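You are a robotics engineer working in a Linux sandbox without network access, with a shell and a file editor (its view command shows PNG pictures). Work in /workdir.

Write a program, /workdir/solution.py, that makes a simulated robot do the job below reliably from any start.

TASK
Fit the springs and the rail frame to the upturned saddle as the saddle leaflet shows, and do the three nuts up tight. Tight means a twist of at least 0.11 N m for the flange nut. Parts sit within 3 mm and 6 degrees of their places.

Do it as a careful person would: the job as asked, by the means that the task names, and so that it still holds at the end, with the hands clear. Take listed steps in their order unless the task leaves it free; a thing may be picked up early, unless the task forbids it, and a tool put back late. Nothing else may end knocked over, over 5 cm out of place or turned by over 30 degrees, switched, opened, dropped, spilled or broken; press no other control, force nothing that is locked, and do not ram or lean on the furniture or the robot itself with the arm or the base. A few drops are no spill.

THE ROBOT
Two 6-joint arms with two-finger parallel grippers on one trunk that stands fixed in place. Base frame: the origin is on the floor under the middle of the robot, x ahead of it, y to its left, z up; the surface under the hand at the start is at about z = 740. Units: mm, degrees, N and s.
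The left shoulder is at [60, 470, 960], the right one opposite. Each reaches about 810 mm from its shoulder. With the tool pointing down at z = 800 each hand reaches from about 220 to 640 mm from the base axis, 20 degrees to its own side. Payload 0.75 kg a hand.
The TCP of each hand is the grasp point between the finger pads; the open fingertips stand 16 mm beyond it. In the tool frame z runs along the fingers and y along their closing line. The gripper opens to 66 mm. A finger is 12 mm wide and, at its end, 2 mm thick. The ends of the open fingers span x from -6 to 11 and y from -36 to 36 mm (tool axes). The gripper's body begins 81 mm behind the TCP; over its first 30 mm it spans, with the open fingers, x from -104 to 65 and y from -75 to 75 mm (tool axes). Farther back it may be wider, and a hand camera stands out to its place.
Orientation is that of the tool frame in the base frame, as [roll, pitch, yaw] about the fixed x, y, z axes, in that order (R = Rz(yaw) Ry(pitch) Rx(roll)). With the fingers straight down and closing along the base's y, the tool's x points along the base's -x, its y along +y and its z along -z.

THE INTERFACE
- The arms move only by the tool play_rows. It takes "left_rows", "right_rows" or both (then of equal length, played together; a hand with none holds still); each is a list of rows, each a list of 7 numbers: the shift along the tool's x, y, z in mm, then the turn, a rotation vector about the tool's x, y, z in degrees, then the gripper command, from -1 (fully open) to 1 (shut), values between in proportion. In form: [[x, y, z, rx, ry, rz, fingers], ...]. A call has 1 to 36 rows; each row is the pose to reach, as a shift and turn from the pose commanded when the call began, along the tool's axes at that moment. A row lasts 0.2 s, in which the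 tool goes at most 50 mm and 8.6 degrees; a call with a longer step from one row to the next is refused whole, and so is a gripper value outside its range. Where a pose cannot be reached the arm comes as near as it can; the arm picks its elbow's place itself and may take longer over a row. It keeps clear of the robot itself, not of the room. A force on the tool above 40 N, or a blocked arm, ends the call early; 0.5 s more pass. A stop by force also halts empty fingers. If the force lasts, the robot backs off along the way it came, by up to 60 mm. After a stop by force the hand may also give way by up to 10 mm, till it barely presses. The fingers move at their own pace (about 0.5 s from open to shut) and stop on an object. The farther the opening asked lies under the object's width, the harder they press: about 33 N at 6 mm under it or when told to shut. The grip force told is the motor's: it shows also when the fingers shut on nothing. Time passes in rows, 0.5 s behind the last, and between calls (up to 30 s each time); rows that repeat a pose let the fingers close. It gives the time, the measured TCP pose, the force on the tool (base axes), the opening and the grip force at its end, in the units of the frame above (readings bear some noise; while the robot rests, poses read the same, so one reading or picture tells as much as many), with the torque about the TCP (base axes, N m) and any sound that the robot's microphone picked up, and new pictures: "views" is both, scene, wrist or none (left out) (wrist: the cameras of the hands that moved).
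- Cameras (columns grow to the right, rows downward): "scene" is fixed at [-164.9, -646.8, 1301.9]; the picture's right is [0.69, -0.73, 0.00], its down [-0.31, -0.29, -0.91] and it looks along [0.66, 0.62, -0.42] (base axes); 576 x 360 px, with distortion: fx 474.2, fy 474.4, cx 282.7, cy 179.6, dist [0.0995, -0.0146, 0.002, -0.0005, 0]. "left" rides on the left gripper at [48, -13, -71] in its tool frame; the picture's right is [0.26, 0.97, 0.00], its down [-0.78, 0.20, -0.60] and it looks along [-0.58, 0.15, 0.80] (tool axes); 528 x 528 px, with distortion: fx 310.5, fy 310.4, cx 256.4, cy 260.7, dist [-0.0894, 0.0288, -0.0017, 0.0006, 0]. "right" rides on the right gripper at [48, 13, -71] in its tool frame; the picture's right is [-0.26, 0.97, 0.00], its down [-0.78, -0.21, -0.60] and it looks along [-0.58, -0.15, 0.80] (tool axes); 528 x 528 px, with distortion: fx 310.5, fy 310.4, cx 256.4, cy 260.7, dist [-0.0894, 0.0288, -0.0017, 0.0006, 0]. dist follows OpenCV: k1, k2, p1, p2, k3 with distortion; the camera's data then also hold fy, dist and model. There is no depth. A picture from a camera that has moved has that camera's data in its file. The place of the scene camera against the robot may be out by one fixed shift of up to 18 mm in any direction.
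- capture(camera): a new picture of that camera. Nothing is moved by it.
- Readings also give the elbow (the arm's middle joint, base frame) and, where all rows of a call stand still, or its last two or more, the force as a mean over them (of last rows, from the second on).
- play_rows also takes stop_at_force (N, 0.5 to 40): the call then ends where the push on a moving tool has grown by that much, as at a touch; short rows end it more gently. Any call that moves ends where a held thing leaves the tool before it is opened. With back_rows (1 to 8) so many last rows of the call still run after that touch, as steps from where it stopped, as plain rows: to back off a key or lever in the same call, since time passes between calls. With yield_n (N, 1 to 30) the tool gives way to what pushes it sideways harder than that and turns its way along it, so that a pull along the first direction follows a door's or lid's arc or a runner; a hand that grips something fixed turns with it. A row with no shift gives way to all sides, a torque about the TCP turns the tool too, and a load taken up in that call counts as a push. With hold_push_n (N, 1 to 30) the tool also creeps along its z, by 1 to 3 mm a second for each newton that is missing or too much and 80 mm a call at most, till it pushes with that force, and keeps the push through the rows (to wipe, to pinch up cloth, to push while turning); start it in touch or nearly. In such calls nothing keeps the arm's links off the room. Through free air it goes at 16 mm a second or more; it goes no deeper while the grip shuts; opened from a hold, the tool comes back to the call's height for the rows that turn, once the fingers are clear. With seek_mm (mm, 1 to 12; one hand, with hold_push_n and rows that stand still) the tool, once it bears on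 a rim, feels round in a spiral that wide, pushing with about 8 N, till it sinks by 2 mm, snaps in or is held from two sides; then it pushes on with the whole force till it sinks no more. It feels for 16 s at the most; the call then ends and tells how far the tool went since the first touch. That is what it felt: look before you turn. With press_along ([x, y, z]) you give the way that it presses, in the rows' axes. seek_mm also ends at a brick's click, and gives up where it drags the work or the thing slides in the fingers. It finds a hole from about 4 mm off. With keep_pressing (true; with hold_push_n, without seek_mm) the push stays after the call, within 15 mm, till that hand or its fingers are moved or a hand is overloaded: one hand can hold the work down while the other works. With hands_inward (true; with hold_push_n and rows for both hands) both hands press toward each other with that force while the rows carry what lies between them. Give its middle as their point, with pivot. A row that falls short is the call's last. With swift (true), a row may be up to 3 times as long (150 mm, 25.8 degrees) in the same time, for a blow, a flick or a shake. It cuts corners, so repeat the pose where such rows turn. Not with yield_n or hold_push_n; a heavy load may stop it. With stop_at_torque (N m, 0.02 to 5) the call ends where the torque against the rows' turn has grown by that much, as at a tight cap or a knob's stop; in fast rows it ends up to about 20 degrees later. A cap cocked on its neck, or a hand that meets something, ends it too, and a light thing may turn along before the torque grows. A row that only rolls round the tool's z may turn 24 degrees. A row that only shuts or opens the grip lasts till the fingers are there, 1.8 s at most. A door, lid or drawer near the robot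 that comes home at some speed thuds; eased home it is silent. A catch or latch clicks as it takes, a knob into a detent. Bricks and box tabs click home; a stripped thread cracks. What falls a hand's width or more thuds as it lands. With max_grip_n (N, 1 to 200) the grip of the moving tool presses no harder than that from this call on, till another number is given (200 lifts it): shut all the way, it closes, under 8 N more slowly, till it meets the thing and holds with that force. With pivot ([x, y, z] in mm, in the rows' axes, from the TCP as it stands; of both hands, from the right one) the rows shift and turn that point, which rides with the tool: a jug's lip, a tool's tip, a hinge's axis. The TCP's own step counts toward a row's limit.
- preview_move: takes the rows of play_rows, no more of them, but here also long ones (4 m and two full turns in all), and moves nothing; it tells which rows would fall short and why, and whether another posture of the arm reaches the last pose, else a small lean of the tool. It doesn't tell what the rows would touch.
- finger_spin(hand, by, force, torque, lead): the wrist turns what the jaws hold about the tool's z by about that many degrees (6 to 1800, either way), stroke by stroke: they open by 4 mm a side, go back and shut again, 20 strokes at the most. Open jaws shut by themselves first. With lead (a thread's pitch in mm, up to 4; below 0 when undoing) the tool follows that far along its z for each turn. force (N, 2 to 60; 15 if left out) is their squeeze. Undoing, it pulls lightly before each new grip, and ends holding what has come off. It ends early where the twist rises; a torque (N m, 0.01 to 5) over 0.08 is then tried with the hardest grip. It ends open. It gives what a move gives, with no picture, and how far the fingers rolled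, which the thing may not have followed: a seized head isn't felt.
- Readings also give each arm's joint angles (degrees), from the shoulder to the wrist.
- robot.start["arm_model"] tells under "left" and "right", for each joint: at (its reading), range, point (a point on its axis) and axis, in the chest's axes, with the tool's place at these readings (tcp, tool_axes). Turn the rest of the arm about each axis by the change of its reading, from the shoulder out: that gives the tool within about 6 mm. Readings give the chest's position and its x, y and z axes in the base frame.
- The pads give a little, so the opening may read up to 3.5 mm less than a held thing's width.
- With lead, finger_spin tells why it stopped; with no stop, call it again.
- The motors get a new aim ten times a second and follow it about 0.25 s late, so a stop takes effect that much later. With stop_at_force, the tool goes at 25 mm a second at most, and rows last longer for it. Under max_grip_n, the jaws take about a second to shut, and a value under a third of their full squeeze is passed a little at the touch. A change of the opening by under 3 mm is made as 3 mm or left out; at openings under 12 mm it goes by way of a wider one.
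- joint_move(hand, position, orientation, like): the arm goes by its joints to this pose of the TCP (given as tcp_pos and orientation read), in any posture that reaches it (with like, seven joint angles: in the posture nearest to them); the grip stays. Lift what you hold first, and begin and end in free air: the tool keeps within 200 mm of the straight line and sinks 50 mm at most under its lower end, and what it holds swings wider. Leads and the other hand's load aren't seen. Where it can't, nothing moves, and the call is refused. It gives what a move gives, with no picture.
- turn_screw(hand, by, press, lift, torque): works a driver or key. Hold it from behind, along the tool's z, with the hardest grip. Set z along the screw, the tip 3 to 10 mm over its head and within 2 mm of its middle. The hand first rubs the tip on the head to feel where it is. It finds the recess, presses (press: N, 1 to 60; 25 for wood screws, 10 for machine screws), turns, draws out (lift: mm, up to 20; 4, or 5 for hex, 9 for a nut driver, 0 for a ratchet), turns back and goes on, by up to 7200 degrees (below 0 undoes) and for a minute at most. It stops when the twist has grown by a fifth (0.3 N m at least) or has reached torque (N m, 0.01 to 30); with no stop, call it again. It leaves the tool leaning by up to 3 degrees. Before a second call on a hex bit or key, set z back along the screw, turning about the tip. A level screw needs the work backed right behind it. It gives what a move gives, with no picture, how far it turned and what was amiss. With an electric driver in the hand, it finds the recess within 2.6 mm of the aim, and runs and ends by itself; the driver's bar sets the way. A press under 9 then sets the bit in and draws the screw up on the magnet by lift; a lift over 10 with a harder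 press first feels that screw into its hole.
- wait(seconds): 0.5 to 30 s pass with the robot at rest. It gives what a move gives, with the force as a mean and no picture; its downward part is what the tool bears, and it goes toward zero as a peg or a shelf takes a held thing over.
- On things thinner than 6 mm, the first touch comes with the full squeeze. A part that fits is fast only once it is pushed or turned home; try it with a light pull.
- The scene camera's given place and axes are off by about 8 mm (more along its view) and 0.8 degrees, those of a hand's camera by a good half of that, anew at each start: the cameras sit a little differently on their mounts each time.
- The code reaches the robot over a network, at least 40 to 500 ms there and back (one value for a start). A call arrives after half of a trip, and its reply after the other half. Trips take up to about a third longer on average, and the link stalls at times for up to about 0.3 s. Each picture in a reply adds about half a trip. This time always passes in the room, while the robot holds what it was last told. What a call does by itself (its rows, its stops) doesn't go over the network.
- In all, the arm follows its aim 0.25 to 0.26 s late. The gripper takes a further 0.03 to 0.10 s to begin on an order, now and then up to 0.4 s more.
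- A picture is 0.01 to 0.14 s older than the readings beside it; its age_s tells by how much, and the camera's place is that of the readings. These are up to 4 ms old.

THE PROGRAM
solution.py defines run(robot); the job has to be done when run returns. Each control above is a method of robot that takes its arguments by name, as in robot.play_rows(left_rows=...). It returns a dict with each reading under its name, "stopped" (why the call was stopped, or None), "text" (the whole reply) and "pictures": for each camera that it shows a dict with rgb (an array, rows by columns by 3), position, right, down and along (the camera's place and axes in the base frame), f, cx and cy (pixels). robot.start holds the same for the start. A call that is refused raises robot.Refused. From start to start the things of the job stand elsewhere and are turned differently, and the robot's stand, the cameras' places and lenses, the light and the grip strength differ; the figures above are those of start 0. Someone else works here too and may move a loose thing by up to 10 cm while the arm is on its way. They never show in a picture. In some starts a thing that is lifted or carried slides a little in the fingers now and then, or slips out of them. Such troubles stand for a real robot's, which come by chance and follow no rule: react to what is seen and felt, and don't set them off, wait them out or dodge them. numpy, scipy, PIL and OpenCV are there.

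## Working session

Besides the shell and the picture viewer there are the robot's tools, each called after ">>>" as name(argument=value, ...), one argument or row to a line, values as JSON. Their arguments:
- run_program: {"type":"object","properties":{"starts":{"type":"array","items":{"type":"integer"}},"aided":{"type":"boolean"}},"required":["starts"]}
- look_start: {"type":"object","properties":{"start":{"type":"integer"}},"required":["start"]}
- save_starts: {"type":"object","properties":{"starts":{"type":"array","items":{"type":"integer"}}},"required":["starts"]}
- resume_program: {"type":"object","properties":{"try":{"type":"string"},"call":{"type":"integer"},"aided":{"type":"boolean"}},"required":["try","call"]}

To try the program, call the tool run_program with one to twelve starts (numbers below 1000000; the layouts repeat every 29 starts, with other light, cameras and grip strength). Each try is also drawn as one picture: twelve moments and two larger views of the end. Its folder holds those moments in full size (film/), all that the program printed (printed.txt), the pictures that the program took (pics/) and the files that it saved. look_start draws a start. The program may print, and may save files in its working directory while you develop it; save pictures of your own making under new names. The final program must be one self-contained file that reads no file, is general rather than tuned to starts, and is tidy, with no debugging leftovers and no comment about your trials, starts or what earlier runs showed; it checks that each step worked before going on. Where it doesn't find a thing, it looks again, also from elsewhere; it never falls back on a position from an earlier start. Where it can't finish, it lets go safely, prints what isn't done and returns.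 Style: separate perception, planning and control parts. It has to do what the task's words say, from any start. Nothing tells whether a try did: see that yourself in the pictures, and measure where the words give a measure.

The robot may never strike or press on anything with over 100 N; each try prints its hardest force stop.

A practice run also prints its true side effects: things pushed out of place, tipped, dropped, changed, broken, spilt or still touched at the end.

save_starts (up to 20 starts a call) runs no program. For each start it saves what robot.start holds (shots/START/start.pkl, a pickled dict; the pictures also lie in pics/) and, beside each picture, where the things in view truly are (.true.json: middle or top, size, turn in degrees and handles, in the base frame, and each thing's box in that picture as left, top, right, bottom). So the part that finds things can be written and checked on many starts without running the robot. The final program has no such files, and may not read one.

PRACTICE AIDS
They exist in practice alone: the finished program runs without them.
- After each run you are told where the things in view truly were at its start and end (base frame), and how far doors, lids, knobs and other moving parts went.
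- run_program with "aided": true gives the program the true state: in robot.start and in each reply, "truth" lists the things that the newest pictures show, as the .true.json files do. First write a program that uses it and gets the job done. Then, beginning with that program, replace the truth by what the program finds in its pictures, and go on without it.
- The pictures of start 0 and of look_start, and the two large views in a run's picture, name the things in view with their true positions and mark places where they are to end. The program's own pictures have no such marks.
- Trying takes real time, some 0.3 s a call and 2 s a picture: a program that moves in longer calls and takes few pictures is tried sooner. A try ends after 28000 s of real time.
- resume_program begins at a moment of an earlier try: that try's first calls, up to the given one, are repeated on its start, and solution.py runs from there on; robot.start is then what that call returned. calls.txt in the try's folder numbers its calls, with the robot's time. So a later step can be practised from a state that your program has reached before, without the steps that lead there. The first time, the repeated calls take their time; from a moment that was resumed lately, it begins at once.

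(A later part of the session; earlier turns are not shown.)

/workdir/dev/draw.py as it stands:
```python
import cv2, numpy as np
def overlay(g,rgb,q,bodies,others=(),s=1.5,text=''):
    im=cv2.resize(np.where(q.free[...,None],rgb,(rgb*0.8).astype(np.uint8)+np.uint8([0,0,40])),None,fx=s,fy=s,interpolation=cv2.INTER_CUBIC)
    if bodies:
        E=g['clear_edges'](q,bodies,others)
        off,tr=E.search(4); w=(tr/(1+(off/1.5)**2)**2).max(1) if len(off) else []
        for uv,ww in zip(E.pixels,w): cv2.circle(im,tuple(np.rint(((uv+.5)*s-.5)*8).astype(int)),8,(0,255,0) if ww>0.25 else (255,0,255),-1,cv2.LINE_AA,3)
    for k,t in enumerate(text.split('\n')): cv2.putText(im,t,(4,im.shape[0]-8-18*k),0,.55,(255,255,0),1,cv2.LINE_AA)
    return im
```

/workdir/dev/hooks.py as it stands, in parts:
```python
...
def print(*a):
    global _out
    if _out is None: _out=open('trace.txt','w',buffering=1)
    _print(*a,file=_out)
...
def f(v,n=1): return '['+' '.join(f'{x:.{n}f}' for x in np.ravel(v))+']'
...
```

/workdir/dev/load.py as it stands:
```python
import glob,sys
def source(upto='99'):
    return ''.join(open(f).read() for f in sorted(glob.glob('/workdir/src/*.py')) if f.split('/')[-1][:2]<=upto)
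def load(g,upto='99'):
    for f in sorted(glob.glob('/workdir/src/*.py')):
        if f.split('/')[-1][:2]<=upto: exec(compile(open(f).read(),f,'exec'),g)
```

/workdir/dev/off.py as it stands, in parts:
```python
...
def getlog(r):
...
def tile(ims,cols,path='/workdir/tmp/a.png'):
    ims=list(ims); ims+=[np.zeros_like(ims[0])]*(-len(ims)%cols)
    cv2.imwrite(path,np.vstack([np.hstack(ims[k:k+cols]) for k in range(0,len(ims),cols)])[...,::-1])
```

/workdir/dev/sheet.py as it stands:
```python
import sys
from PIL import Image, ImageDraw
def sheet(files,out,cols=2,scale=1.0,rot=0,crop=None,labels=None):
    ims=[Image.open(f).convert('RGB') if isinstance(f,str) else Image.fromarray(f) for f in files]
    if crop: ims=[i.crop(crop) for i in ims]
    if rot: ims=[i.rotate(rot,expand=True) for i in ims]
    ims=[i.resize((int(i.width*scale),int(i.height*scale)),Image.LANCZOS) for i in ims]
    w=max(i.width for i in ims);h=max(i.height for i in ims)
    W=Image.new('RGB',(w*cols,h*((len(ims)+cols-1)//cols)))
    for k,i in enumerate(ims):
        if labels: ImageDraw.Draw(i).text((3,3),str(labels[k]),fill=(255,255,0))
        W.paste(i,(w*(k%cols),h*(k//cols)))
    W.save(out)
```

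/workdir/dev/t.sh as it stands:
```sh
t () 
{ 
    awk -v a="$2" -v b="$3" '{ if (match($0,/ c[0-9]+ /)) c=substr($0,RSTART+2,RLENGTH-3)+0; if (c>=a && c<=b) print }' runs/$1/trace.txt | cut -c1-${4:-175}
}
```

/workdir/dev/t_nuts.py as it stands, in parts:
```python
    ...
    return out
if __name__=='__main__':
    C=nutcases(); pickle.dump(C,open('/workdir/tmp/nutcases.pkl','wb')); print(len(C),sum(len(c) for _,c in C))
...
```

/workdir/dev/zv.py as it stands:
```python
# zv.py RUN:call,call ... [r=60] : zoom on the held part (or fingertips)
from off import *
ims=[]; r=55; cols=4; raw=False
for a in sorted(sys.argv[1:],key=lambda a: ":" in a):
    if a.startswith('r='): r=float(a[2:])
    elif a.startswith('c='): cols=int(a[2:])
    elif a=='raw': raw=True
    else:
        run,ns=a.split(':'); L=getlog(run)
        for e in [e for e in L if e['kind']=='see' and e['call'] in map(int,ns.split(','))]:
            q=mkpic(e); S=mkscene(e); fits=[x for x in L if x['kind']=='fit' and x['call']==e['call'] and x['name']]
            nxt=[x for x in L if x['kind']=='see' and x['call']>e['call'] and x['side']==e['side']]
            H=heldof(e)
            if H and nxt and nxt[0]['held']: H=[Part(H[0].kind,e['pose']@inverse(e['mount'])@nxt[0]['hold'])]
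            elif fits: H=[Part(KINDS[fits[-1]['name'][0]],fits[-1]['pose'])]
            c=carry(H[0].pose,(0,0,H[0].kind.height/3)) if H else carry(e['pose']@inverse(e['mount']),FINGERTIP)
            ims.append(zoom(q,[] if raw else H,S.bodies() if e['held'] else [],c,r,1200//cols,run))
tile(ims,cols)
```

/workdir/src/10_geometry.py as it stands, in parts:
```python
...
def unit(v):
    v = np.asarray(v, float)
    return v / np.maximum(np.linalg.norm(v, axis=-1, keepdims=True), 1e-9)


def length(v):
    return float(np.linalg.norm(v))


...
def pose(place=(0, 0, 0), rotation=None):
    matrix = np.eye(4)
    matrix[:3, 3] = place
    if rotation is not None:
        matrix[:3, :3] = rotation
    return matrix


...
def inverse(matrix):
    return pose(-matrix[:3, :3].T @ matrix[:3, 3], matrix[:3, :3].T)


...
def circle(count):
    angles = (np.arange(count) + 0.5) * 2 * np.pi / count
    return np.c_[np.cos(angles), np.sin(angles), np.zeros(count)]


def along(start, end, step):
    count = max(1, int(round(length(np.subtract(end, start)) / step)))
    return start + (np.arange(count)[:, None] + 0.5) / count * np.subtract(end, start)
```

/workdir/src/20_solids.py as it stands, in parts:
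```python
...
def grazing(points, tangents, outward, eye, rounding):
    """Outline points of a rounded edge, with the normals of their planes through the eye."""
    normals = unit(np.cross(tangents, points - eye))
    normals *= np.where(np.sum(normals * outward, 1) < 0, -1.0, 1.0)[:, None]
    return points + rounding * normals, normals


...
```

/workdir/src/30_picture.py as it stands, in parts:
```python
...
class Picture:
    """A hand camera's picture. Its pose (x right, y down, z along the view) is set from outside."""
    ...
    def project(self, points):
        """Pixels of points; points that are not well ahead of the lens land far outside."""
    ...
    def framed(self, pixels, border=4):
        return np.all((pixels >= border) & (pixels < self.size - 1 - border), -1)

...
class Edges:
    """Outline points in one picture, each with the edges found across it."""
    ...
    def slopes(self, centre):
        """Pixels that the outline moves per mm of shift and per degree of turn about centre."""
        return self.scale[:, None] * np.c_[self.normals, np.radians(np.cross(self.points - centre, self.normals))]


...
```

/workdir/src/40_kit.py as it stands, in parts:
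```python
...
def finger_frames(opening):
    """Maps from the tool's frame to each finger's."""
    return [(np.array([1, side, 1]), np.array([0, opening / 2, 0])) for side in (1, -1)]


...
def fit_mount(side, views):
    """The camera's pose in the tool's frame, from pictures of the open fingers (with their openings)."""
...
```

```bash
cd /workdir && source dev/t.sh; grep -n "PLAN\|SAY\|thud" runs/027_start170/trace.txt | cut -c1-170 | sed -n 3,9p; t 027_start170 62 100 150 | grep -v "fit(pin\|fit(_res\|see#\|fit(_find" | head -70
```

```text
172:PLAN large spring left cost 1.8+1.8 pitch 40->40 yaw -60->-60 from [135.2 335.5 0.0] to [33.4 79.7 26.3]
246:PLAN large spring left cost 3.6+2.3 pitch 55->55 yaw -60->-105 from [132.3 131.4 0.0] to [-85.8 80.8 26.3]
306:PLAN upper spring cup left cost 2.4+1.5 pitch 40->40 yaw -90->-45 from [-19.8 329.7 4.0] to [34.1 80.7 80.2]
367:PLAN upper spring cup left cost 1.0+0.4 pitch 20->20 yaw -90->-60 from [-95.0 329.9 4.0] to [-86.2 81.4 80.2]
415:SAY c113 t328 rt820 Setback: the upper spring cup on the near stud is not seen in its place.
480:PLAN upper spring cup right cost 0.0+0.0 pitch 0->0 yaw 45->45 from [-86.2 81.2 88.7] to [-86.2 80.5 80.2]
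526:SAY c149 t458 rt1087 Setback: the upper spring cup on the near stud is not seen in its place.
  l c62 t202 rt431 tip [34.7 79.1 137.5] err [-0.1 0.4 1.1 -0.2 -0.1 0.1] q [-46 -26 34 -14 46 16] F [4 -4 -0] tw 0.02 op 39.1
    fit(<genexpr>) #62 share 0.44 n 134 d [-0.0 -0.1 0.1 0.0 -0.0 0.0] at [32.9 80.3 104.6] tilt [0.4 -0.6]
    fit(<genexpr>) #62 share 0.41 n 134 d [0.1 -0.0 -4.6 0.0 -0.1 0.0] at [33.0 80.4 100.0] tilt [0.4 -0.5]
    IN HAND True hold [-1.6 -0.2 -1.0 -0.3 -0.1 0.0] miss [0.9 -0.4 -78.3 -0.6 -0.4 -0.1]
  _thread [6.0]
  _align [10.5, 1.2]
  l c63 t206 rt440 tip [36.5 79.0 72.0] err [0.6 1.1 2.2 0.1 -0.2 -0.1] q [-46 -22 39 -18 37 20] F [1 0 -3] tw 0.06 op 39.1
    fit(<genexpr>) #63 share 0.45 n 124 d [0.0 -0.1 0.2 0.0 -0.1 0.0] at [36.0 80.2 39.0] tilt [-0.1 0.0]
    fit(<genexpr>) #63 share 0.45 n 124 d [-0.1 -0.1 0.6 -0.0 -0.0 0.0] at [35.9 80.2 39.4] tilt [-0.1 0.0]
    IN HAND True hold [-1.8 -0.1 -1.1 -0.3 -0.1 0.1] miss [-2.3 -0.4 -12.7 0.0 0.1 0.1]
  l c64 t208 rt446 tip [35.0 77.7 70.1] err [-1.0 0.2 -2.7 -0.2 0.1 -0.1] q [-46 -22 39 -19 36 21] F [13 -13 -2] tw -0.06 op 39.1
    fit(<genexpr>) #64 share 0.44 n 124 d [-0.0 -0.1 0.1 0.0 -0.1 0.1] at [33.9 78.3 36.9] tilt [0.1 0.7]
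    fit(<genexpr>) #64 share 0.44 n 123 d [-0.1 -0.0 0.4 -0.0 -0.1 0.0] at [33.8 78.3 37.2] tilt [0.2 0.8]
    IN HAND True hold [-1.7 -0.1 -1.1 -0.4 -0.1 0.1] miss [-0.2 1.5 -10.6 0.7 -0.1 0.1]
  _dip [13.6]
  l c65 t211 rt461 tip [34.3 79.3 60.4] err [1.2 -0.3 4.0 -0.4 -0.3 0.1] q [-46 -21 40 -19 36 21] F [-7 6 0] tw 0.02 op 39.1
    fit(<genexpr>) #65 share 0.51 n 124 d [-0.1 -0.1 0.1 0.0 -0.1 0.1] at [32.9 80.2 26.9] tilt [0.6 0.4]
    fit(<genexpr>) #65 share 0.51 n 124 d [-0.1 -0.1 0.1 0.0 -0.1 0.1] at [32.8 80.2 27.0] tilt [0.6 0.4]
    IN HAND True hold [-1.7 -0.2 -1.1 -0.4 -0.1 0.1] miss [0.7 -0.4 -0.6 0.4 -0.6 0.1]
  _lower [4.0]
  _let_go []
  l c66 t213 rt474 tip [34.6 79.5 60.8] err [0.3 0.2 0.8 0.2 -0.1 -0.1] q [-46 -21 39 -19 36 21] F [-3 2 -1] tw 0.06 op 39.1
  set_opening 51.0 c67 t214 rt478 -> 51.3 gf 0.0
  l c68 t216 rt483 tip [37.4 78.9 94.4] err [1.8 0.1 -2.2 0.1 0.0 0.3] q [-46 -24 38 -17 40 19] F [4 -4 -2] tw 0.04 op 51.3
    fit(find_on_saddle) #68 share 0.65 n 152 d [-0.1 -0.1 -0.9 1.2 0.1 -0.0] at [34.0 79.9 25.4] tilt [0.7 -0.9]
  ON SADDLE large spring [-0.1 -0.1 -0.9 1.2 0.1 -0.0]
STEP fit large spring on the near stud c68 t216 rt483
PLAN large spring left cost 3.6+2.3 pitch 55->55 yaw -60->-105 from [132.3 131.4 0.0] to [-85.8 80.8 26.3]
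  l c69 t222 rt493 tip [135.3 130.5 91.9] err [1.3 1.7 1.0 0.0 0.1 0.4] q [-34 -19 37 -48 30 54] F [-11 7 0] tw 0.06 op 66.1
  l c70 t224 rt497 tip [135.3 129.1 54.1] err [0.7 1.9 0.0 0.0 -0.0 0.3] q [-34 -15 36 -54 28 60] F [-5 4 2] tw -0.11 op 50.9
  l c71 t227 rt501 tip [142.1 115.9 38.9] err [1.5 0.1 2.9 -0.1 -0.2 -0.0] q [-35 -9 26 -49 29 54] F [-10 5 3] tw -0.06 op 50.9
  l c72 t229 rt503 tip [141.6 115.6 38.5] err [0.9 -0.1 2.4 -0.1 -0.2 -0.1] q [-35 -9 26 -49 29 55] F [4 -2 -1] tw -0.07 op 50.9
  l c73 t231 rt505 tip [142.1 114.1 39.5] err [1.4 -1.6 3.3 -0.3 -0.2 0.3] q [-35 -8 26 -48 29 53] F [-13 8 5] tw 0.02 op 50.9
  set_opening 0 c74 t232 rt511 -> 35.7 gf 33.4
  l c75 t235 rt516 tip [141.4 114.4 60.9] err [-1.2 1.0 -10.4 0.6 0.6 -0.1] q [-35 -11 26 -44 31 49] F [-4 5 -4] tw 0.07 op 35.7
    fit(<genexpr>) #75 share 0.26 n 98 d [-0.1 -0.1 -0.1 -0.1 0.0 -0.1] at [138.6 120.6 20.4] tilt [0.4 -0.4]
    fit(<genexpr>) #75 share 0.43 n 95 d [-0.2 -0.0 -4.8 -0.0 -0.0 0.1] at [138.5 120.6 15.7] tilt [0.3 -0.5]
    IN HAND hold [10.2 -0.2 3.0 0.1 0.3 -0.2]
  l c76 t239 rt524 tip [-86.5 74.2 170.0] err [1.5 -0.5 -5.9 0.4 -0.1 -0.2] q [-43 -36 54 -61 59 86] F [-1 -0 -3] tw -0.01 op 35.7
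  _thread [85.9]
  _align [90.4, 1.2]
  l c77 t241 rt529 tip [-86.1 74.4 162.5] err [0.8 0.5 -0.4 0.2 -0.1 -0.1] q [-43 -36 55 -62 58 87] F [-1 1 -2] tw 0.06 op 35.7
    fit(<genexpr>) #77 share 0.33 n 95 d [-0.3 0.1 0.1 0.0 0.2 -0.1] at [-86.0 80.0 118.1] tilt [0.0 -0.1]
    fit(<genexpr>) #77 share 0.34 n 95 d [-0.3 0.1 0.3 0.1 0.2 -0.2] at [-86.0 80.0 118.3] tilt [0.1 -0.1]
    IN HAND True hold [10.2 -0.5 2.9 0.3 0.3 -0.2] miss [0.2 0.8 -91.8 -0.1 -0.0 0.4]
  _dip [14.9]
  l c78 t244 rt542 tip [-89.9 74.5 151.2] err [-1.5 -0.0 2.0 -0.2 -0.3 -0.2] q [-43 -35 56 -62 58 88] F [-6 4 -2] tw -0.01 op 35.7
    fit(<genexpr>) #78 share 0.27 n 95 d [-0.4 0.1 0.1 0.1 0.2 -0.2] at [-89.4 81.6 105.0] tilt [0.9 -0.9]
    fit(<genexpr>) #78 share 0.28 n 118 d [-0.1 -0.0 -2.1 0.0 0.1 -0.0] at [-89.1 81.5 102.8] tilt [0.7 -0.9]
    IN HAND True hold [10.1 -0.8 2.9 0.5 0.3 -0.3] miss [3.3 -1.2 -78.7 -0.9 -0.9 0.8]
  _thread [6.0]
  _align [10.5, 1.2]
  l c79 t247 rt557 tip [-88.5 73.7 82.9] err [-2.3 0.6 0.3 0.2 0.1 -0.0] q [-44 -29 59 -69 52 99] F [-6 6 -1] tw 0.04 op 35.7
    fit(<genexpr>) #79 share 0.30 n 91 d [-0.4 0.0 0.2 0.1 0.3 -0.2] at [-87.4 80.2 36.8] tilt [0.1 -0.2]
    fit(<genexpr>) #79 share 0.34 n 90 d [-0.5 0.2 1.0 0.1 0.3 -0.2] at [-87.5 80.3 37.6] tilt [0.1 -0.2]
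    IN HAND True hold [10.0 -0.9 2.8 0.6 0.3 -0.3] miss [1.4 0.5 -10.5 -0.2 -0.1 0.2]
  l c80 t249 rt570 tip [-85.6 72.9 82.5] err [1.1 -0.3 -0.3 0.1 -0.3 0.2] q [-44 -29 59 -69 52 99] F [8 -6 -3] tw -0.08 op 35.7
    fit(<genexpr>) #80 share 0.31 n 89 d [-0.5 0.1 0.3 0.1 0.3 -0.3] at [-83.8 79.5 36.5] tilt [-0.8 -0.2]
    fit(<genexpr>) #80 share 0.35 n 89 d [-0.6 0.2 0.9 0.1 0.3 -0.3] at [-83.9 79.6 37.2] tilt [-0.8 -0.1]
    IN HAND True hold [9.8 -1.0 2.8 0.8 0.3 -0.4] miss [-2.2 1.3 -10.2 -0.2 0.8 0.0]
  _dip [13.2]
  l c81 t252 rt587 tip [-88.3 73.4 73.0] err [-0.7 -1.6 3.9 -0.4 -0.2 0.1] q [-44 -28 59 -69 51 100] F [-3 1 1] tw -0.01 op 35.7
    fit(<genexpr>) #81 share 0.39 n 90 d [-0.1 -0.1 0.2 -0.0 0.1 -0.1] at [-86.6 80.2 27.3] tilt [-0.4 -0.6]
    fit(<genexpr>) #81 share 0.39 n 89 d [-0.1 0.1 0.6 0.0 0.2 -0.2] at [-86.7 80.3 27.8] tilt [-0.3 -0.6]
    IN HAND True hold [9.9 -0.7 2.8 0.6 0.3 -0.3] miss [0.7 0.7 -1.0 -0.6 0.4 -0.4]
  _lower [4.0]
  _let_go []
  l c82 t254 rt601 tip [-88.4 73.6 73.2] err [-0.1 0.1 0.0 0.1 -0.1 -0.0] q [-44 -28 59 -69 51 100] F [2 -2 -3] tw 0.01 op 35.7
  set_opening 51.0 c83 t255 rt606 -> 50.9 gf 0.0
  l c84 t257 rt610 tip [-87.7 74.3 106.9] err [0.6 0.5 -1.0 0.1 -0.0 0.2] q [-44 -32 59 -66 53 95] F [0 -1 -3] tw 0.05 op 50.9
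```

```bash
cd /workdir && source dev/t.sh; t 027_start170 69 70 150 | grep "fit("; t 027_start170 84 84 150 | grep "fit(\|ON"; python3 dev/zv.py 027_170:69,70,75,77,81,84 r=55 c=3; python3 - <<'E'
import sys; sys.path.insert(0,'/workdir/dev')
from off import *
for e in getlog('027_170'):
    if e['kind']=='call' and e['call'] in (69,70,75,77,81,84,113):
        print(e['call'],[(np.array(t['centre'])-(480,-140,749),t['tilt']) for t in e['reply'].get('truth') or [] if t['name']=='large coil spring'])
E
```

```text
    fit(pin_down) #69 share 0.67 n 125 d [-1.1 -1.0 0.5 -0.7 1.2 0.0] at [131.2 130.4 0.5] tilt [1.2 0.7]
    fit(_resight) #69 share 0.69 n 126 d [-0.2 -0.0 0.0 0.0 0.0 0.0] at [133.0 130.2 0.0] tilt [-0.0 0.0]
    fit(pin_down) #70 share 0.62 n 161 d [-0.3 -0.8 0.5 0.0 0.7 0.0] at [132.7 129.4 0.5] tilt [0.7 -0.0]
    fit(_resight) #70 share 0.56 n 161 d [-0.1 -3.1 0.0 0.0 0.0 0.0] at [139.0 118.6 0.0] tilt [-0.0 0.0]
    fit(_resight) #70 share 0.21 n 161 d [3.9 -0.1 0.0 0.0 0.0 0.0] at [242.2 -12.3 -9.0] tilt [-0.0 0.0]
    fit(find_on_saddle) #84 share 0.53 n 125 d [-1.3 -1.5 2.9 -3.4 0.4 -0.0] at [-87.2 79.8 29.2] tilt [0.0 2.9]
  ON SADDLE large spring [-1.3 -1.5 2.9 -3.4 0.4 -0.0]
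69 [(array([33., 81., 56.]), 0), (array([132., 131.,  30.]), 0)]
70 [(array([33., 81., 56.]), 0), (array([132., 131.,  30.]), 0)]
75 [(array([33., 81., 56.]), 0), (array([131., 132.,  50.]), 1)]
77 [(array([33., 81., 56.]), 0), (array([-83.,  92., 152.]), 1)]
81 [(array([33., 81., 56.]), 0), (array([-84.,  92.,  62.]), 1)]
84 [(array([33., 81., 56.]), 0), (array([-84.,  92.,  62.]), 1)]
113 [(array([33., 81., 56.]), 0), (array([-85.,  91.,  62.]), 1)]
```

View /workdir/tmp/a.png

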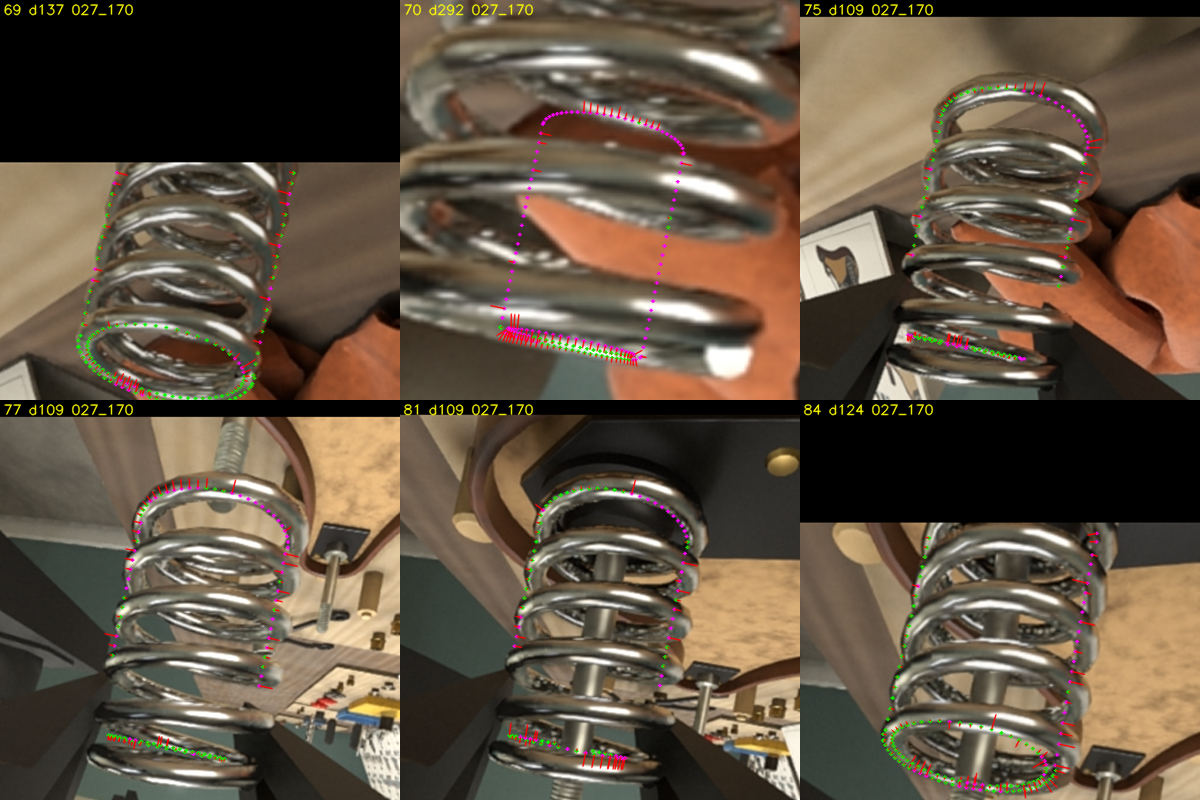

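```bash
cd /workdir && source dev/t.sh; grep -n "PLAN\|SAY\|thud\|TEXT\|ON SADDLE" runs/027_start148/trace.txt | cut -c1-165 | sed -n 12,48p; t 027_start148 143 157 150 | grep -v "fit(pin\|fit(_res\|see#\|fit(_find\|fit(<gen"
```

```text
424:  ON SADDLE upper spring cup [0.4 -0.4 -1.3 -2.1 -2.2 0.0]
426:PLAN nose spring left cost 1.8+2.6 pitch 30->60 yaw 1->1 from [-199.7 -33.2 2.8] to [-24.0 -88.9 22.7]
498:  ON SADDLE nose spring [-0.9 1.0 7.7 -1.7 -0.3 -0.0]
499:SAY c131 t379 rt959 Setback: the nose spring on the nose stud is not seen in its place.
507:  ON SADDLE nose spring [1.1 -1.4 2.8 -0.6 -2.6 0.0]
531:PLAN rail frame right cost 1.2+1.0 pitch 23->30 yaw 46->61 from [-52.7 -249.6 25.3] to [-26.1 5.6 89.2]
591:  ON SADDLE rail frame [0.6 1.1 5.4 -0.3 -0.9 -0.1]
592:SAY c157 t456 rt1184 Setback: the rail frame is not seen in its place.
599:  ON SADDLE rail frame [0.5 0.8 5.3 -3.1 0.3 0.2]
603:  ON SADDLE rail frame [0.2 1.0 5.2 -2.5 0.1 0.4]
608:  ON SADDLE rail frame [0.4 0.5 5.5 -2.8 0.4 0.2]
612:  ON SADDLE rail frame [0.6 0.8 5.2 -2.8 0.6 0.4]
639:PLAN rail frame left cost 0.1+0.1 pitch 6->5 yaw -19->-19 from [-25.4 6.2 94.4] to [-26.0 5.7 89.2]
709:  ON SADDLE rail frame [0.4 0.6 5.3 -0.9 0.1 0.2]
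710:SAY c191 t559 rt1494 Setback: the rail frame is not seen in its place.
717:  ON SADDLE rail frame [0.1 0.7 5.5 -2.8 0.4 0.0]
721:  ON SADDLE rail frame [0.3 0.9 5.1 -2.8 0.7 0.2]
726:  ON SADDLE rail frame [0.1 1.2 5.2 -3.0 0.4 0.1]
730:  ON SADDLE rail frame [-0.2 1.2 5.3 -2.1 0.0 0.2]
759:PLAN rail frame left cost 0.3+0.3 pitch 7->5 yaw -49->-49 from [-25.6 6.8 94.5] to [-25.9 5.8 89.2]
804:  ON SADDLE rail frame [-0.6 0.2 2.1 -0.1 -0.2 -0.2]
806:PLAN cross brace left cost 0.5+0.2 pitch 5->5 yaw -90->1 from [70.5 285.5 9.0] to [-26.2 82.6 92.2]
853:  ON SADDLE cross brace [0.6 -0.7 2.1 -0.4 -1.5 -0.3]
856:PLAN flange nut right cost 0.2+0.2 pitch 15->15 yaw 29->60 from [75.7 -177.2 8.0] to [-120.0 -85.0 0.0]
900:PLAN flange nut left cost 0.4+0.0 pitch 5->5 yaw -0->-45 from [-116.9 -81.6 -0.0] to [33.2 81.8 104.9]
978:  ON SADDLE flange nut [0.1 0.8 1.3 0.5 1.3 -1.4]
981:PLAN flange nut right cost 0.0+0.1 pitch 5->5 yaw 29->75 from [75.6 -239.3 8.0] to [-120.0 -85.0 0.0]
1024:PLAN flange nut left cost 0.2+0.0 pitch 5->5 yaw -105->-45 from [-118.7 -84.7 -0.0] to [-86.8 78.4 104.9]
1029:SAY c285 t828 rt2386 Setback: the flange nut is not where it was.
1106:PLAN flange nut left cost 0.1+0.0 pitch 15->5 yaw -33->-44 from [-118.5 -84.0 -2.0] to [-86.3 81.3 104.9]
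1187:  ON SADDLE flange nut [0.8 -0.9 -0.9 -1.3 0.1 7.9]
1190:PLAN flange nut right cost 0.1+0.1 pitch 10->10 yaw 30->46 from [75.5 -301.5 8.0] to [-24.6 -88.9 74.7]
1249:  ON SADDLE flange nut [-1.7 -1.1 3.1 -0.8 1.2 -0.6]
1308:   c384 TEXT {'swift': True, 'stop_at_torque': 0.13} stopped in row 15 (left hand): the torque grew by the amount asked; the commanded pose is now the measured 
1331:  ON SADDLE flange nut [0.0 -0.3 0.7 -3.2 -0.5 5.1]
1389:   c422 TEXT {'swift': True, 'stop_at_torque': 0.13} stopped in row 11 (left hand): the torque grew by the amount asked; the commanded pose is now the measured 
1412:  ON SADDLE flange nut [-0.1 -0.4 0.8 -2.4 -1.6 2.3]
  r c143 t425 rt1041 tip [-48.0 -256.6 60.1] err [0.7 -0.6 1.4 -0.0 -0.0 -0.0] q [28 -53 93 29 40 -43] F [2 2 -1] tw -0.09 op 40.9
  r c144 t427 rt1044 tip [-47.9 -256.6 42.5] err [0.8 -0.5 0.3 -0.0 -0.1 0.3] q [28 -51 94 31 37 -46] F [0 0 -1] tw -0.03 op 40.9
  set_opening 0 c145 t428 rt1046 -> 27.8 gf 30.8
  r c146 t431 rt1055 tip [-47.8 -257.5 68.5] err [-0.1 -1.1 -4.4 -0.3 0.4 0.0] q [28 -54 93 28 41 -42] F [3 1 -4] tw -0.03 op 27.8
    IN HAND hold [0.3 0.3 0.5 -0.5 -0.3 -0.1]
  r c147 t435 rt1064 tip [-27.2 -1.5 141.9] err [-1.3 -0.0 -6.1 -0.6 0.3 -0.1] q [52 -32 39 5 54 -12] F [3 3 -1] tw 0.01 op 27.8
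  _thread [23.0]
  _align [27.5, 0.7]
  r c148 t437 rt1069 tip [-26.4 -1.4 131.3] err [-1.0 -0.5 -3.3 -0.1 0.2 0.1] q [52 -31 41 5 51 -13] F [3 5 -2] tw 0.01 op 27.8
    IN HAND True hold [0.2 0.3 0.5 -0.5 -0.2 -0.2] miss [0.2 -0.0 -24.2 0.3 -0.1 -0.3]
  r c149 t439 rt1074 tip [-25.4 -2.4 131.8] err [0.1 -1.5 -2.6 -0.5 0.1 -0.2] q [52 -31 41 5 52 -12] F [8 12 -1] tw 0.04 op 27.8
    IN HAND True hold [0.2 0.3 0.5 -0.5 -0.2 -0.2] miss [-0.6 1.0 -25.0 0.4 -0.1 0.1]
  r c150 t441 rt1081 tip [-25.1 -2.0 131.9] err [0.5 -0.9 -0.7 -0.3 -0.2 -0.2] q [52 -31 41 5 51 -12] F [5 6 -2] tw 0.03 op 27.8
    IN HAND True hold [0.2 0.3 0.5 -0.5 -0.2 -0.2] miss [-0.7 0.8 -24.7 0.4 -0.0 0.2]
  r c151 t443 rt1087 tip [-25.9 -1.0 133.0] err [-0.4 -0.3 -1.5 0.0 0.1 -0.0] q [52 -32 41 5 51 -12] F [5 8 -1] tw 0.07 op 27.8
    IN HAND True hold [0.2 0.2 0.5 -0.5 -0.2 -0.2] miss [-0.2 -0.2 -25.9 -0.0 -0.1 0.1]
  _dip [15.5]
  r c152 t446 rt1101 tip [-26.0 -1.9 119.4] err [1.0 0.6 1.8 0.4 -0.1 -0.2] q [52 -30 41 5 51 -12] F [4 5 -1] tw 0.05 op 27.6
    IN HAND True hold [-0.0 0.3 0.5 -0.7 -1.0 -0.8] miss [0.2 0.8 -12.2 -0.1 -0.4 -0.2]
  _lower [4.0]
  r c153 t448 rt1119 tip [-25.5 0.5 113.5] err [0.4 1.4 6.5 0.6 -0.1 -0.7] q [52 -30 42 5 49 -11] F [-2 -3 -2] tw -0.18 op 27.6
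    IN HAND True hold [1.1 -0.2 0.4 -0.2 1.2 -2.5] miss [-0.5 -0.4 -6.2 1.9 0.2 -0.5]
  r c154 t451 rt1144 tip [-24.6 1.1 112.8] err [1.2 1.3 9.6 1.1 -0.4 -0.3] q [52 -32 46 7 44 -11] F [1 2 3] tw 0.02 op 27.6
    IN HAND True hold [2.5 -0.4 -0.0 0.0 4.8 -3.5] miss [-0.8 -0.7 -5.6 2.4 -0.8 -0.5]
  _let_go []
  r c155 t453 rt1172 tip [-24.9 0.9 113.2] err [-0.1 -0.1 0.2 0.0 0.0 0.0] q [52 -32 46 7 44 -11] F [2 4 -1] tw 0.03 op 27.6
  set_opening 40.8 c156 t454 rt1179 -> 40.5 gf 0.0
  r c157 t456 rt1184 tip [-24.3 2.0 148.9] err [-0.3 0.1 -0.1 0.1 -0.1 0.2] q [52 -34 43 6 48 -11] F [-2 -2 -2] tw 0.04 op 40.5
    fit(find_on_saddle) #157 share 0.51 n 268 d [0.6 1.1 5.4 -0.3 -0.9 -0.1] at [-25.5 6.6 94.6] tilt [-0.1 2.7]
  ON SADDLE rail frame [0.6 1.1 5.4 -0.3 -0.9 -0.1]
SAY c157 t456 rt1184 Setback: the rail frame is not seen in its place.
JOB recover c157 t456 rt1184
STEP fit rail frame c157 t456 rt1184
JOB inspect c157 t456 rt1184
```

```bash
cd /workdir && source dev/t.sh; t 027_start148 116 132 150 | grep -v "see#" | cut -c1-135; python3 - <<'E'
import sys; sys.path.insert(0,'/workdir/dev')
from off import *
for e in getlog('027_148'):
    if e['kind']=='call' and 115<e['call']<133:
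        print(e['call'],[(np.array(t['centre'])-(480,60,749),t['tilt']) for t in e['reply'].get('truth') or [] if t['name']=='small nose spring'],end='; ')
E
python3 dev/zv.py 027_148:121,123,126,128,131,132 r=45 c=3
```

```text
  l c116 t342 rt856 tip [-176.7 -32.8 -0.5] err [1.0 -0.0 0.4 0.1 -0.0 -0.0] q [-51 -20 46 -28 82 -48] F [-6 7 0] tw -0.00 op 35.6
  set_opening 0 c117 t343 rt858 -> 23.0 gf 31.1
  l c118 t346 rt863 tip [-176.4 -34.0 26.5] err [0.4 -0.5 -2.9 0.2 0.0 0.2] q [-51 -23 46 -28 84 -49] F [11 -13 -4] tw 0.03 op 23.0
    fit(<genexpr>) #118 share 0.28 n 60 d [0.1 -0.2 -0.0 0.0 -0.0 -0.0] at [-199.8 -35.0 29.9] tilt [57.3 1.9]
    fit(<genexpr>) #118 share 0.41 n 61 d [0.2 -0.2 -3.7 0.1 0.0 -0.0] at [-199.7 -35.1 26.2] tilt [57.3 1.9]
    IN HAND hold [-1.5 -0.2 3.9 -0.1 -0.1 0.1]
  l c119 t351 rt872 tip [-26.9 -88.5 119.9] err [-1.8 0.1 -2.6 0.0 0.5 -0.1] q [-67 -30 54 64 58 -105] F [-1 5 -2] tw 0.05 op 23.0
  _thread [59.3]
  _align [63.8, 1.2]
  l c120 t353 rt878 tip [-24.5 -90.5 109.3] err [-0.5 -0.8 -0.4 -0.0 0.3 0.1] q [-67 -28 53 65 58 -106] F [-0 1 -1] tw -0.05 op 23.0
    fit(<genexpr>) #120 share 0.23 n 61 d [-0.0 0.1 0.2 0.1 0.0 0.1] at [-22.2 -89.5 84.6] tilt [0.4 -0.4]
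    fit(<genexpr>) #120 share 0.41 n 63 d [0.0 0.0 -4.2 -0.0 -0.0 -0.0] at [-22.1 -89.5 80.2] tilt [0.3 -0.4]
    IN HAND True hold [2.1 -0.2 6.0 -0.1 -0.1 0.1] miss [-2.4 0.8 -57.5 -0.4 -0.3 -0.2]
  l c121 t355 rt884 tip [-25.4 -90.2 110.7] err [-0.9 -0.5 -3.4 -0.1 0.1 0.1] q [-67 -28 54 65 58 -107] F [2 -5 -3] tw -0.01 op 23.0
    fit(<genexpr>) #121 share 0.40 n 63 d [0.0 -0.0 -0.1 -0.0 -0.0 -0.0] at [-25.0 -90.4 82.9] tilt [0.0 0.1]
    fit(<genexpr>) #121 share 0.40 n 63 d [-0.0 -0.0 -0.2 -0.0 -0.0 -0.0] at [-25.0 -90.4 82.7] tilt [0.0 0.1]
    IN HAND True hold [2.2 -0.2 6.1 -0.1 -0.1 0.1] miss [0.4 1.7 -60.2 0.1 -0.0 -0.1]
  l c122 t358 rt888 tip [-26.0 -88.8 110.2] err [-1.3 0.7 -3.8 0.3 0.3 0.2] q [-67 -29 54 65 58 -106] F [0 0 -3] tw 0.04 op 23.0
    fit(<genexpr>) #122 share 0.41 n 63 d [-0.0 0.0 -0.1 0.0 0.0 0.0] at [-25.8 -88.9 82.4] tilt [0.3 -0.3]
    fit(<genexpr>) #122 share 0.42 n 62 d [-0.0 0.0 -0.2 0.0 0.0 0.0] at [-25.8 -88.9 82.3] tilt [0.3 -0.3]
    IN HAND True hold [2.2 -0.2 6.1 -0.1 -0.1 0.1] miss [1.0 0.3 -59.7 -0.3 -0.3 -0.3]
  l c123 t360 rt893 tip [-25.2 -89.4 113.6] err [-0.5 0.1 -0.5 0.0 0.1 0.2] q [-67 -29 54 65 58 -106] F [-0 0 -2] tw -0.02 op 23.0
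    fit(<genexpr>) #123 share 0.37 n 62 d [0.0 0.0 -0.1 0.0 -0.0 0.0] at [-24.8 -89.4 86.0] tilt [0.0 -0.1]
    fit(<genexpr>) #123 share 0.37 n 62 d [0.0 0.0 -0.1 0.0 -0.0 0.0] at [-24.8 -89.4 86.0] tilt [0.0 -0.1]
    IN HAND True hold [2.2 -0.2 6.1 -0.1 -0.1 0.1] miss [-0.0 0.8 -63.3 -0.1 -0.0 -0.3]
  _dip [13.0]
  l c124 t363 rt900 tip [-26.0 -88.0 105.2] err [-0.1 -0.8 4.4 -0.4 -0.3 -0.1] q [-67 -28 55 65 58 -106] F [3 -8 -2] tw -0.01 op 23.0
    fit(<genexpr>) #124 share 0.39 n 62 d [0.0 0.1 -0.0 0.1 0.0 0.1] at [-25.7 -87.7 77.4] tilt [0.2 -0.8]
    fit(<genexpr>) #124 share 0.39 n 62 d [0.0 0.1 -0.0 0.1 0.0 0.1] at [-25.7 -87.7 77.4] tilt [0.2 -0.8]
    IN HAND True hold [2.2 -0.1 6.1 -0.2 -0.1 0.1] miss [0.5 -1.0 -54.7 -0.8 -0.2 -0.3]
  _thread [7.3]
  _align [11.8, 1.2]
  l c125 t366 rt911 tip [-23.8 -89.3 64.8] err [1.3 0.9 2.5 -0.1 0.2 0.1] q [-67 -24 54 68 55 -112] F [-3 5 -1] tw -0.01 op 23.0
    fit(<genexpr>) #125 share 0.29 n 58 d [0.0 0.1 -0.0 -0.0 -0.0 0.0] at [-23.3 -89.5 37.5] tilt [0.2 0.2]
    fit(<genexpr>) #125 share 0.29 n 58 d [0.0 0.1 -0.1 -0.0 0.0 -0.0] at [-23.4 -89.5 37.4] tilt [0.2 0.2]
    IN HAND True hold [2.2 -0.1 6.0 -0.2 -0.1 0.1] miss [-1.9 0.8 -14.8 0.2 -0.2 -0.1]
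  l c126 t368 rt915 tip [-24.4 -89.7 64.3] err [0.0 0.8 0.6 0.3 0.1 0.1] q [-67 -24 54 67 55 -112] F [1 -4 -3] tw 0.01 op 23.0
    fit(<genexpr>) #126 share 0.33 n 57 d [-0.0 0.2 -0.1 0.1 0.0 0.1] at [-24.4 -90.0 36.7] tilt [0.6 0.5]
    fit(<genexpr>) #126 share 0.32 n 57 d [-0.1 0.2 -0.6 0.0 0.0 0.0] at [-24.4 -90.0 36.2] tilt [0.7 0.5]
    IN HAND True hold [2.2 0.1 6.0 -0.2 -0.1 0.1] miss [-0.8 1.4 -14.0 0.5 -0.6 -0.3]
  _dip [15.7]
  l c127 t371 rt931 tip [-24.8 -87.4 53.3] err [1.0 -1.3 4.5 -0.7 -0.3 -0.1] q [-67 -23 54 68 55 -112] F [3 -3 -2] tw 0.04 op 23.0
    fit(<genexpr>) #127 share 0.34 n 57 d [-0.0 0.1 -0.1 0.1 -0.0 0.1] at [-25.1 -87.0 25.6] tilt [1.0 -0.2]
    fit(<genexpr>) #127 share 0.36 n 54 d [-0.0 0.2 -0.7 0.0 0.0 0.0] at [-25.1 -86.9 24.9] tilt [1.0 -0.2]
    IN HAND True hold [2.2 0.1 6.1 -0.3 -0.1 0.1] miss [-0.8 -1.6 -2.9 -0.2 -1.0 -0.5]
  _lower [4.0]
  l c128 t374 rt946 tip [-25.0 -87.3 51.7] err [1.1 1.3 1.4 -0.2 -0.1 0.1] q [-67 -23 55 70 54 -114] F [3 -5 -2] tw 0.00 op 23.0
    fit(<genexpr>) #128 share 0.38 n 49 d [-0.0 0.0 -0.1 0.0 0.0 0.0] at [-25.0 -87.4 24.0] tilt [-0.1 0.2]
    fit(<genexpr>) #128 share 0.41 n 46 d [-0.0 0.1 -0.5 -0.0 0.0 -0.0] at [-25.0 -87.4 23.6] tilt [-0.1 0.3]
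    IN HAND True hold [2.3 -0.0 6.1 -0.2 -0.1 0.1] miss [-1.1 -1.0 -1.3 0.2 0.1 -0.2]
  _let_go []
  l c129 t376 rt952 tip [-25.4 -87.2 51.8] err [-0.1 0.0 0.1 -0.1 -0.0 0.1] q [-67 -23 55 70 54 -114] F [1 -3 -3] tw -0.02 op 23.0
  set_opening 35.5 c130 t377 rt955 -> 35.9 gf 0.2
  l c131 t379 rt958 tip [-26.5 -87.5 86.8] err [-1.1 -0.1 -0.3 0.2 0.2 0.2] q [-67 -27 56 67 56 -110] F [1 -4 -3] tw -0.04 op 35.9
    fit(find_on_saddle) #131 share 0.54 n 87 d [-0.9 1.0 7.7 -1.7 -0.3 -0.0] at [-26.7 -87.5 30.4] tilt [-0.4 2.0]
  ON SADDLE nose spring [-0.9 1.0 7.7 -1.7 -0.3 -0.0]
SAY c131 t379 rt959 Setback: the nose spring on the nose stud is not seen in its place.
JOB recover c131 t379 rt959
  l c132 t382 rt962 tip [-26.7 -87.8 134.0] err [-0.2 0.0 -1.2 -0.2 0.1 -0.1] q [-67 -32 56 64 57 -105] F [4 -12 -2] tw 0.02 op 35.9
STEP fit nose spring on the nose stud c132 t382 rt962
JOB inspect c132 t382 rt962
116 [(array([-179.,  -33.,    2.]), 90)]; 117 [(array([-179.,  -34.,    2.]), 90)]; 118 [(array([-179.,  -34.,   30.]), 90)]; 119 [(array([-29., -87., 118.]), 179)]; 120 [(array([-27., -89., 107.]), 179)]; 121 [(array([-30., -90., 110.]), 180)]; 122 [(array([-30., -89., 109.]), 179)]; 123 [(array([-30., -89., 113.]), 180)]; 124 [(array([-30., -88., 104.]), 179)]; 125 [(array([-28., -89.,  64.]), 180)]; 126 [(array([-28., -90.,  64.]), 180)]; 127 [(array([-29., -87.,  53.]), 179)]; 128 [(array([-29., -87.,  51.]), 179)]; 129 [(array([-29., -87.,  51.]), 179)]; 130 [(array([-29., -87.,  51.]), 179)]; 131 [(array([-29., -87.,  51.]), 179)]; 132 [(array([-29., -87.,  51.]), 179)]; 
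```

View /workdir/tmp/a.png

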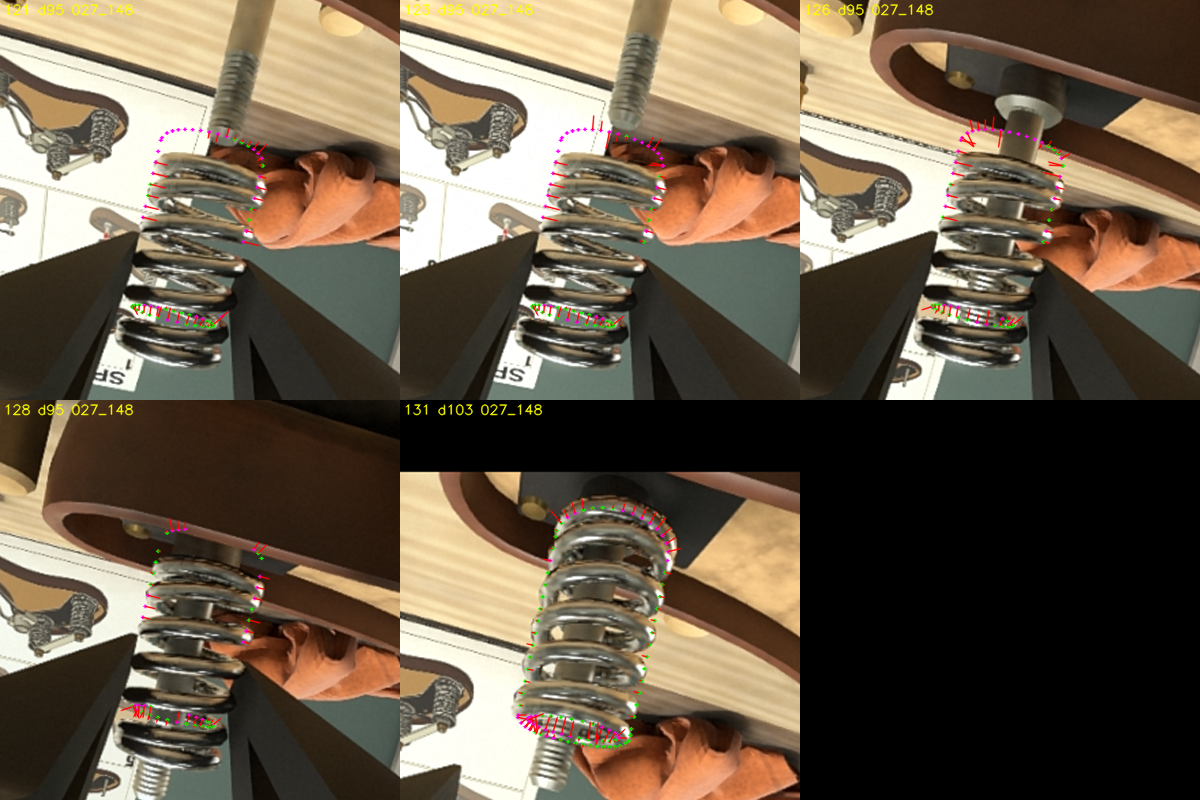

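```bash
cd /workdir/dev && cat > t_mount2.py <<'E'
from off import *
def views_of(r,side,count=6):
    L=getlog(r); out=[]
    for e in L:
        if e['kind']=='call' and e['stem'].endswith(side) and e['reply'][side+'_opening']>60 and len(out)<count:
            d=json.load(open(e['stem']+'.json')); d['rgb']=np.ascontiguousarray(cv2.imread(e['stem']+'.png')[...,::-1]); q=Picture(d); q.rgb=d['rgb']
            out.append((q,e['reply'][side+'_opening']))
    return out
def fit_from(side,views,start,spread):
    def sight(mount):
        pairs = []
        for picture, opening in views:
            picture = copy.copy(picture)
            picture.pose, outlines = mount, []
            for mirror, shift in finger_frames(opening):
                ridges = (FINGER_RIDGES + shift) * mirror
                for a, b in ridges:
                    line = along(a, b, 1.2)
                    outlines.append(grazing(line, unit(b - a), line - ridges.mean((0, 1)), picture.eye, 0))
            points, normals = (np.concatenate(column) for column in zip(*outlines))
            keep = picture.framed(picture.project(points))
            edges = Edges(picture, points[keep], normals[keep], np.full(keep.sum(), IRON))
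            pairs.append((edges, -edges.slopes(picture.eye)))
        return pairs
    return Fit(sight,[start],spread)
if __name__=='__main__':
  rows=[]
  for d in sorted(glob.glob('/workdir/runs/02[2357]_start*')):
    r=d.split('/')[-1].replace('start','')
    for side in ('left','right'):
        V=views_of(r,side); M=MOUNTS[side]; old=fit_mount(side,V)
        fits=[fit_from(side,V[:1],M@pose(z*Z_AXIS),np.diag([3,3,3,.3,.3,.3])) for z in (0,-7,7,-14,14)]; one=max(fits,key=lambda f:f.share)
        fin=fit_from(side,V,pose(one.pose[:3,3],M[:3,:3]),np.diag([3,3,3,.3,.3,.3]))
        loc=(inverse(M)@fin.pose)[:3,3]; rows.append(np.r_[loc,fin.share])
        dd=length((fin.pose-old.pose)[:3,3]); d1=length((fin.pose-one.pose)[:3,3])
        if dd>0.5 or d1>1 or fin.share<0.7: print(r,side,'old %.2f'%old.share,'starts',f([x.share for x in fits],2),'final %.2f'%fin.share,f(loc),'vs old %.1f one %.1f'%(dd,d1))
  rows=np.array(rows); print(len(rows),rows.mean(0),rows.std(0),np.abs(rows).max(0),rows[:,3].min())
E
time python3 t_mount2.py
```

```text
022_39 right old 0.89 starts [0.81 0.81 0.76 0.81 0.85] final 0.82 [-2.7 -0.8 2.7] vs old 8.9 one 14.4
022_63 right old 0.80 starts [0.75 0.75 0.75 0.53 0.84] final 0.70 [2.2 -3.2 9.4] vs old 14.9 one 8.6
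023_62 right old 0.89 starts [0.84 0.84 0.84 0.59 0.85] final 0.76 [3.1 -2.0 10.3] vs old 15.1 one 8.4
023_82 right old 0.86 starts [0.78 0.78 0.80 0.53 0.80] final 0.81 [-1.6 -0.1 8.4] vs old 8.9 one 0.3
025_127 right old 0.83 starts [0.63 0.74 0.82 0.74 0.41] final 0.83 [0.1 -4.9 -1.2] vs old 0.1 one 15.5
027_148 right old 0.89 starts [0.78 0.78 0.77 0.62 0.88] final 0.82 [-2.9 -0.8 6.1] vs old 9.1 one 14.2
027_153 right old 0.90 starts [0.78 0.78 0.82 0.78 0.82] final 0.90 [3.9 -2.2 -2.0] vs old 0.0 one 7.9
027_156 left old 0.57 starts [0.49 0.50 0.95 0.28 0.95] final 0.91 [-1.2 -3.4 15.8] vs old 9.0 one 0.1
027_170 left old 0.76 starts [0.91 0.91 0.66 0.91 0.46] final 0.85 [2.2 -1.7 -12.3] vs old 9.5 one 0.2
88 [ 0.02 -0.77 -0.57  0.89] [2.58 2.63 5.82 0.04] [ 7.18  8.22 15.79  0.94] 0.7046862035464304
real	0m26.471s
user	0m41.702s
sys	0m0.805s
```

```bash
cd /workdir/dev && cat > t_mount3.py <<'E'
from t_mount2 import *
def fingers(q,mounts,opening,size=600):
    p=copy.copy(q); y0=150; im=cv2.resize(q.rgb[y0:],None,fx=size/528,fy=size/528,interpolation=cv2.INTER_CUBIC); s=size/528
    im=np.clip((im/255.)**0.6*255,0,255).astype(np.uint8)
    for mount,col in zip(mounts,((0,255,0),(255,0,255))):
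      p.pose=mount
      for mirror,shift in finger_frames(opening):
        for a,b in (FINGER_RIDGES+shift)*mirror:
            for u in p.project(along(a,b,1.5)): cv2.circle(im,tuple(np.rint(((u-(0,y0))*s+(s-1)/2)*8).astype(int)),8,col,-1,cv2.LINE_AA,3)
    return im
ims=[]
for r,side,z in (('027_148','right',14),('023_82','right',14),('027_170','left',-7),('027_156','left',7)):
    V=views_of(r,side); M=MOUNTS[side]; old=fit_mount(side,V); one=fit_from(side,V[:1],M@pose(z*Z_AXIS),np.diag([3,3,3,.3,.3,.3]))
    ims.append(fingers(V[0][0],[old.pose,one.pose],V[0][1]))
tile(ims,2)
E
python3 t_mount3.py
```

```text
(no output)
```

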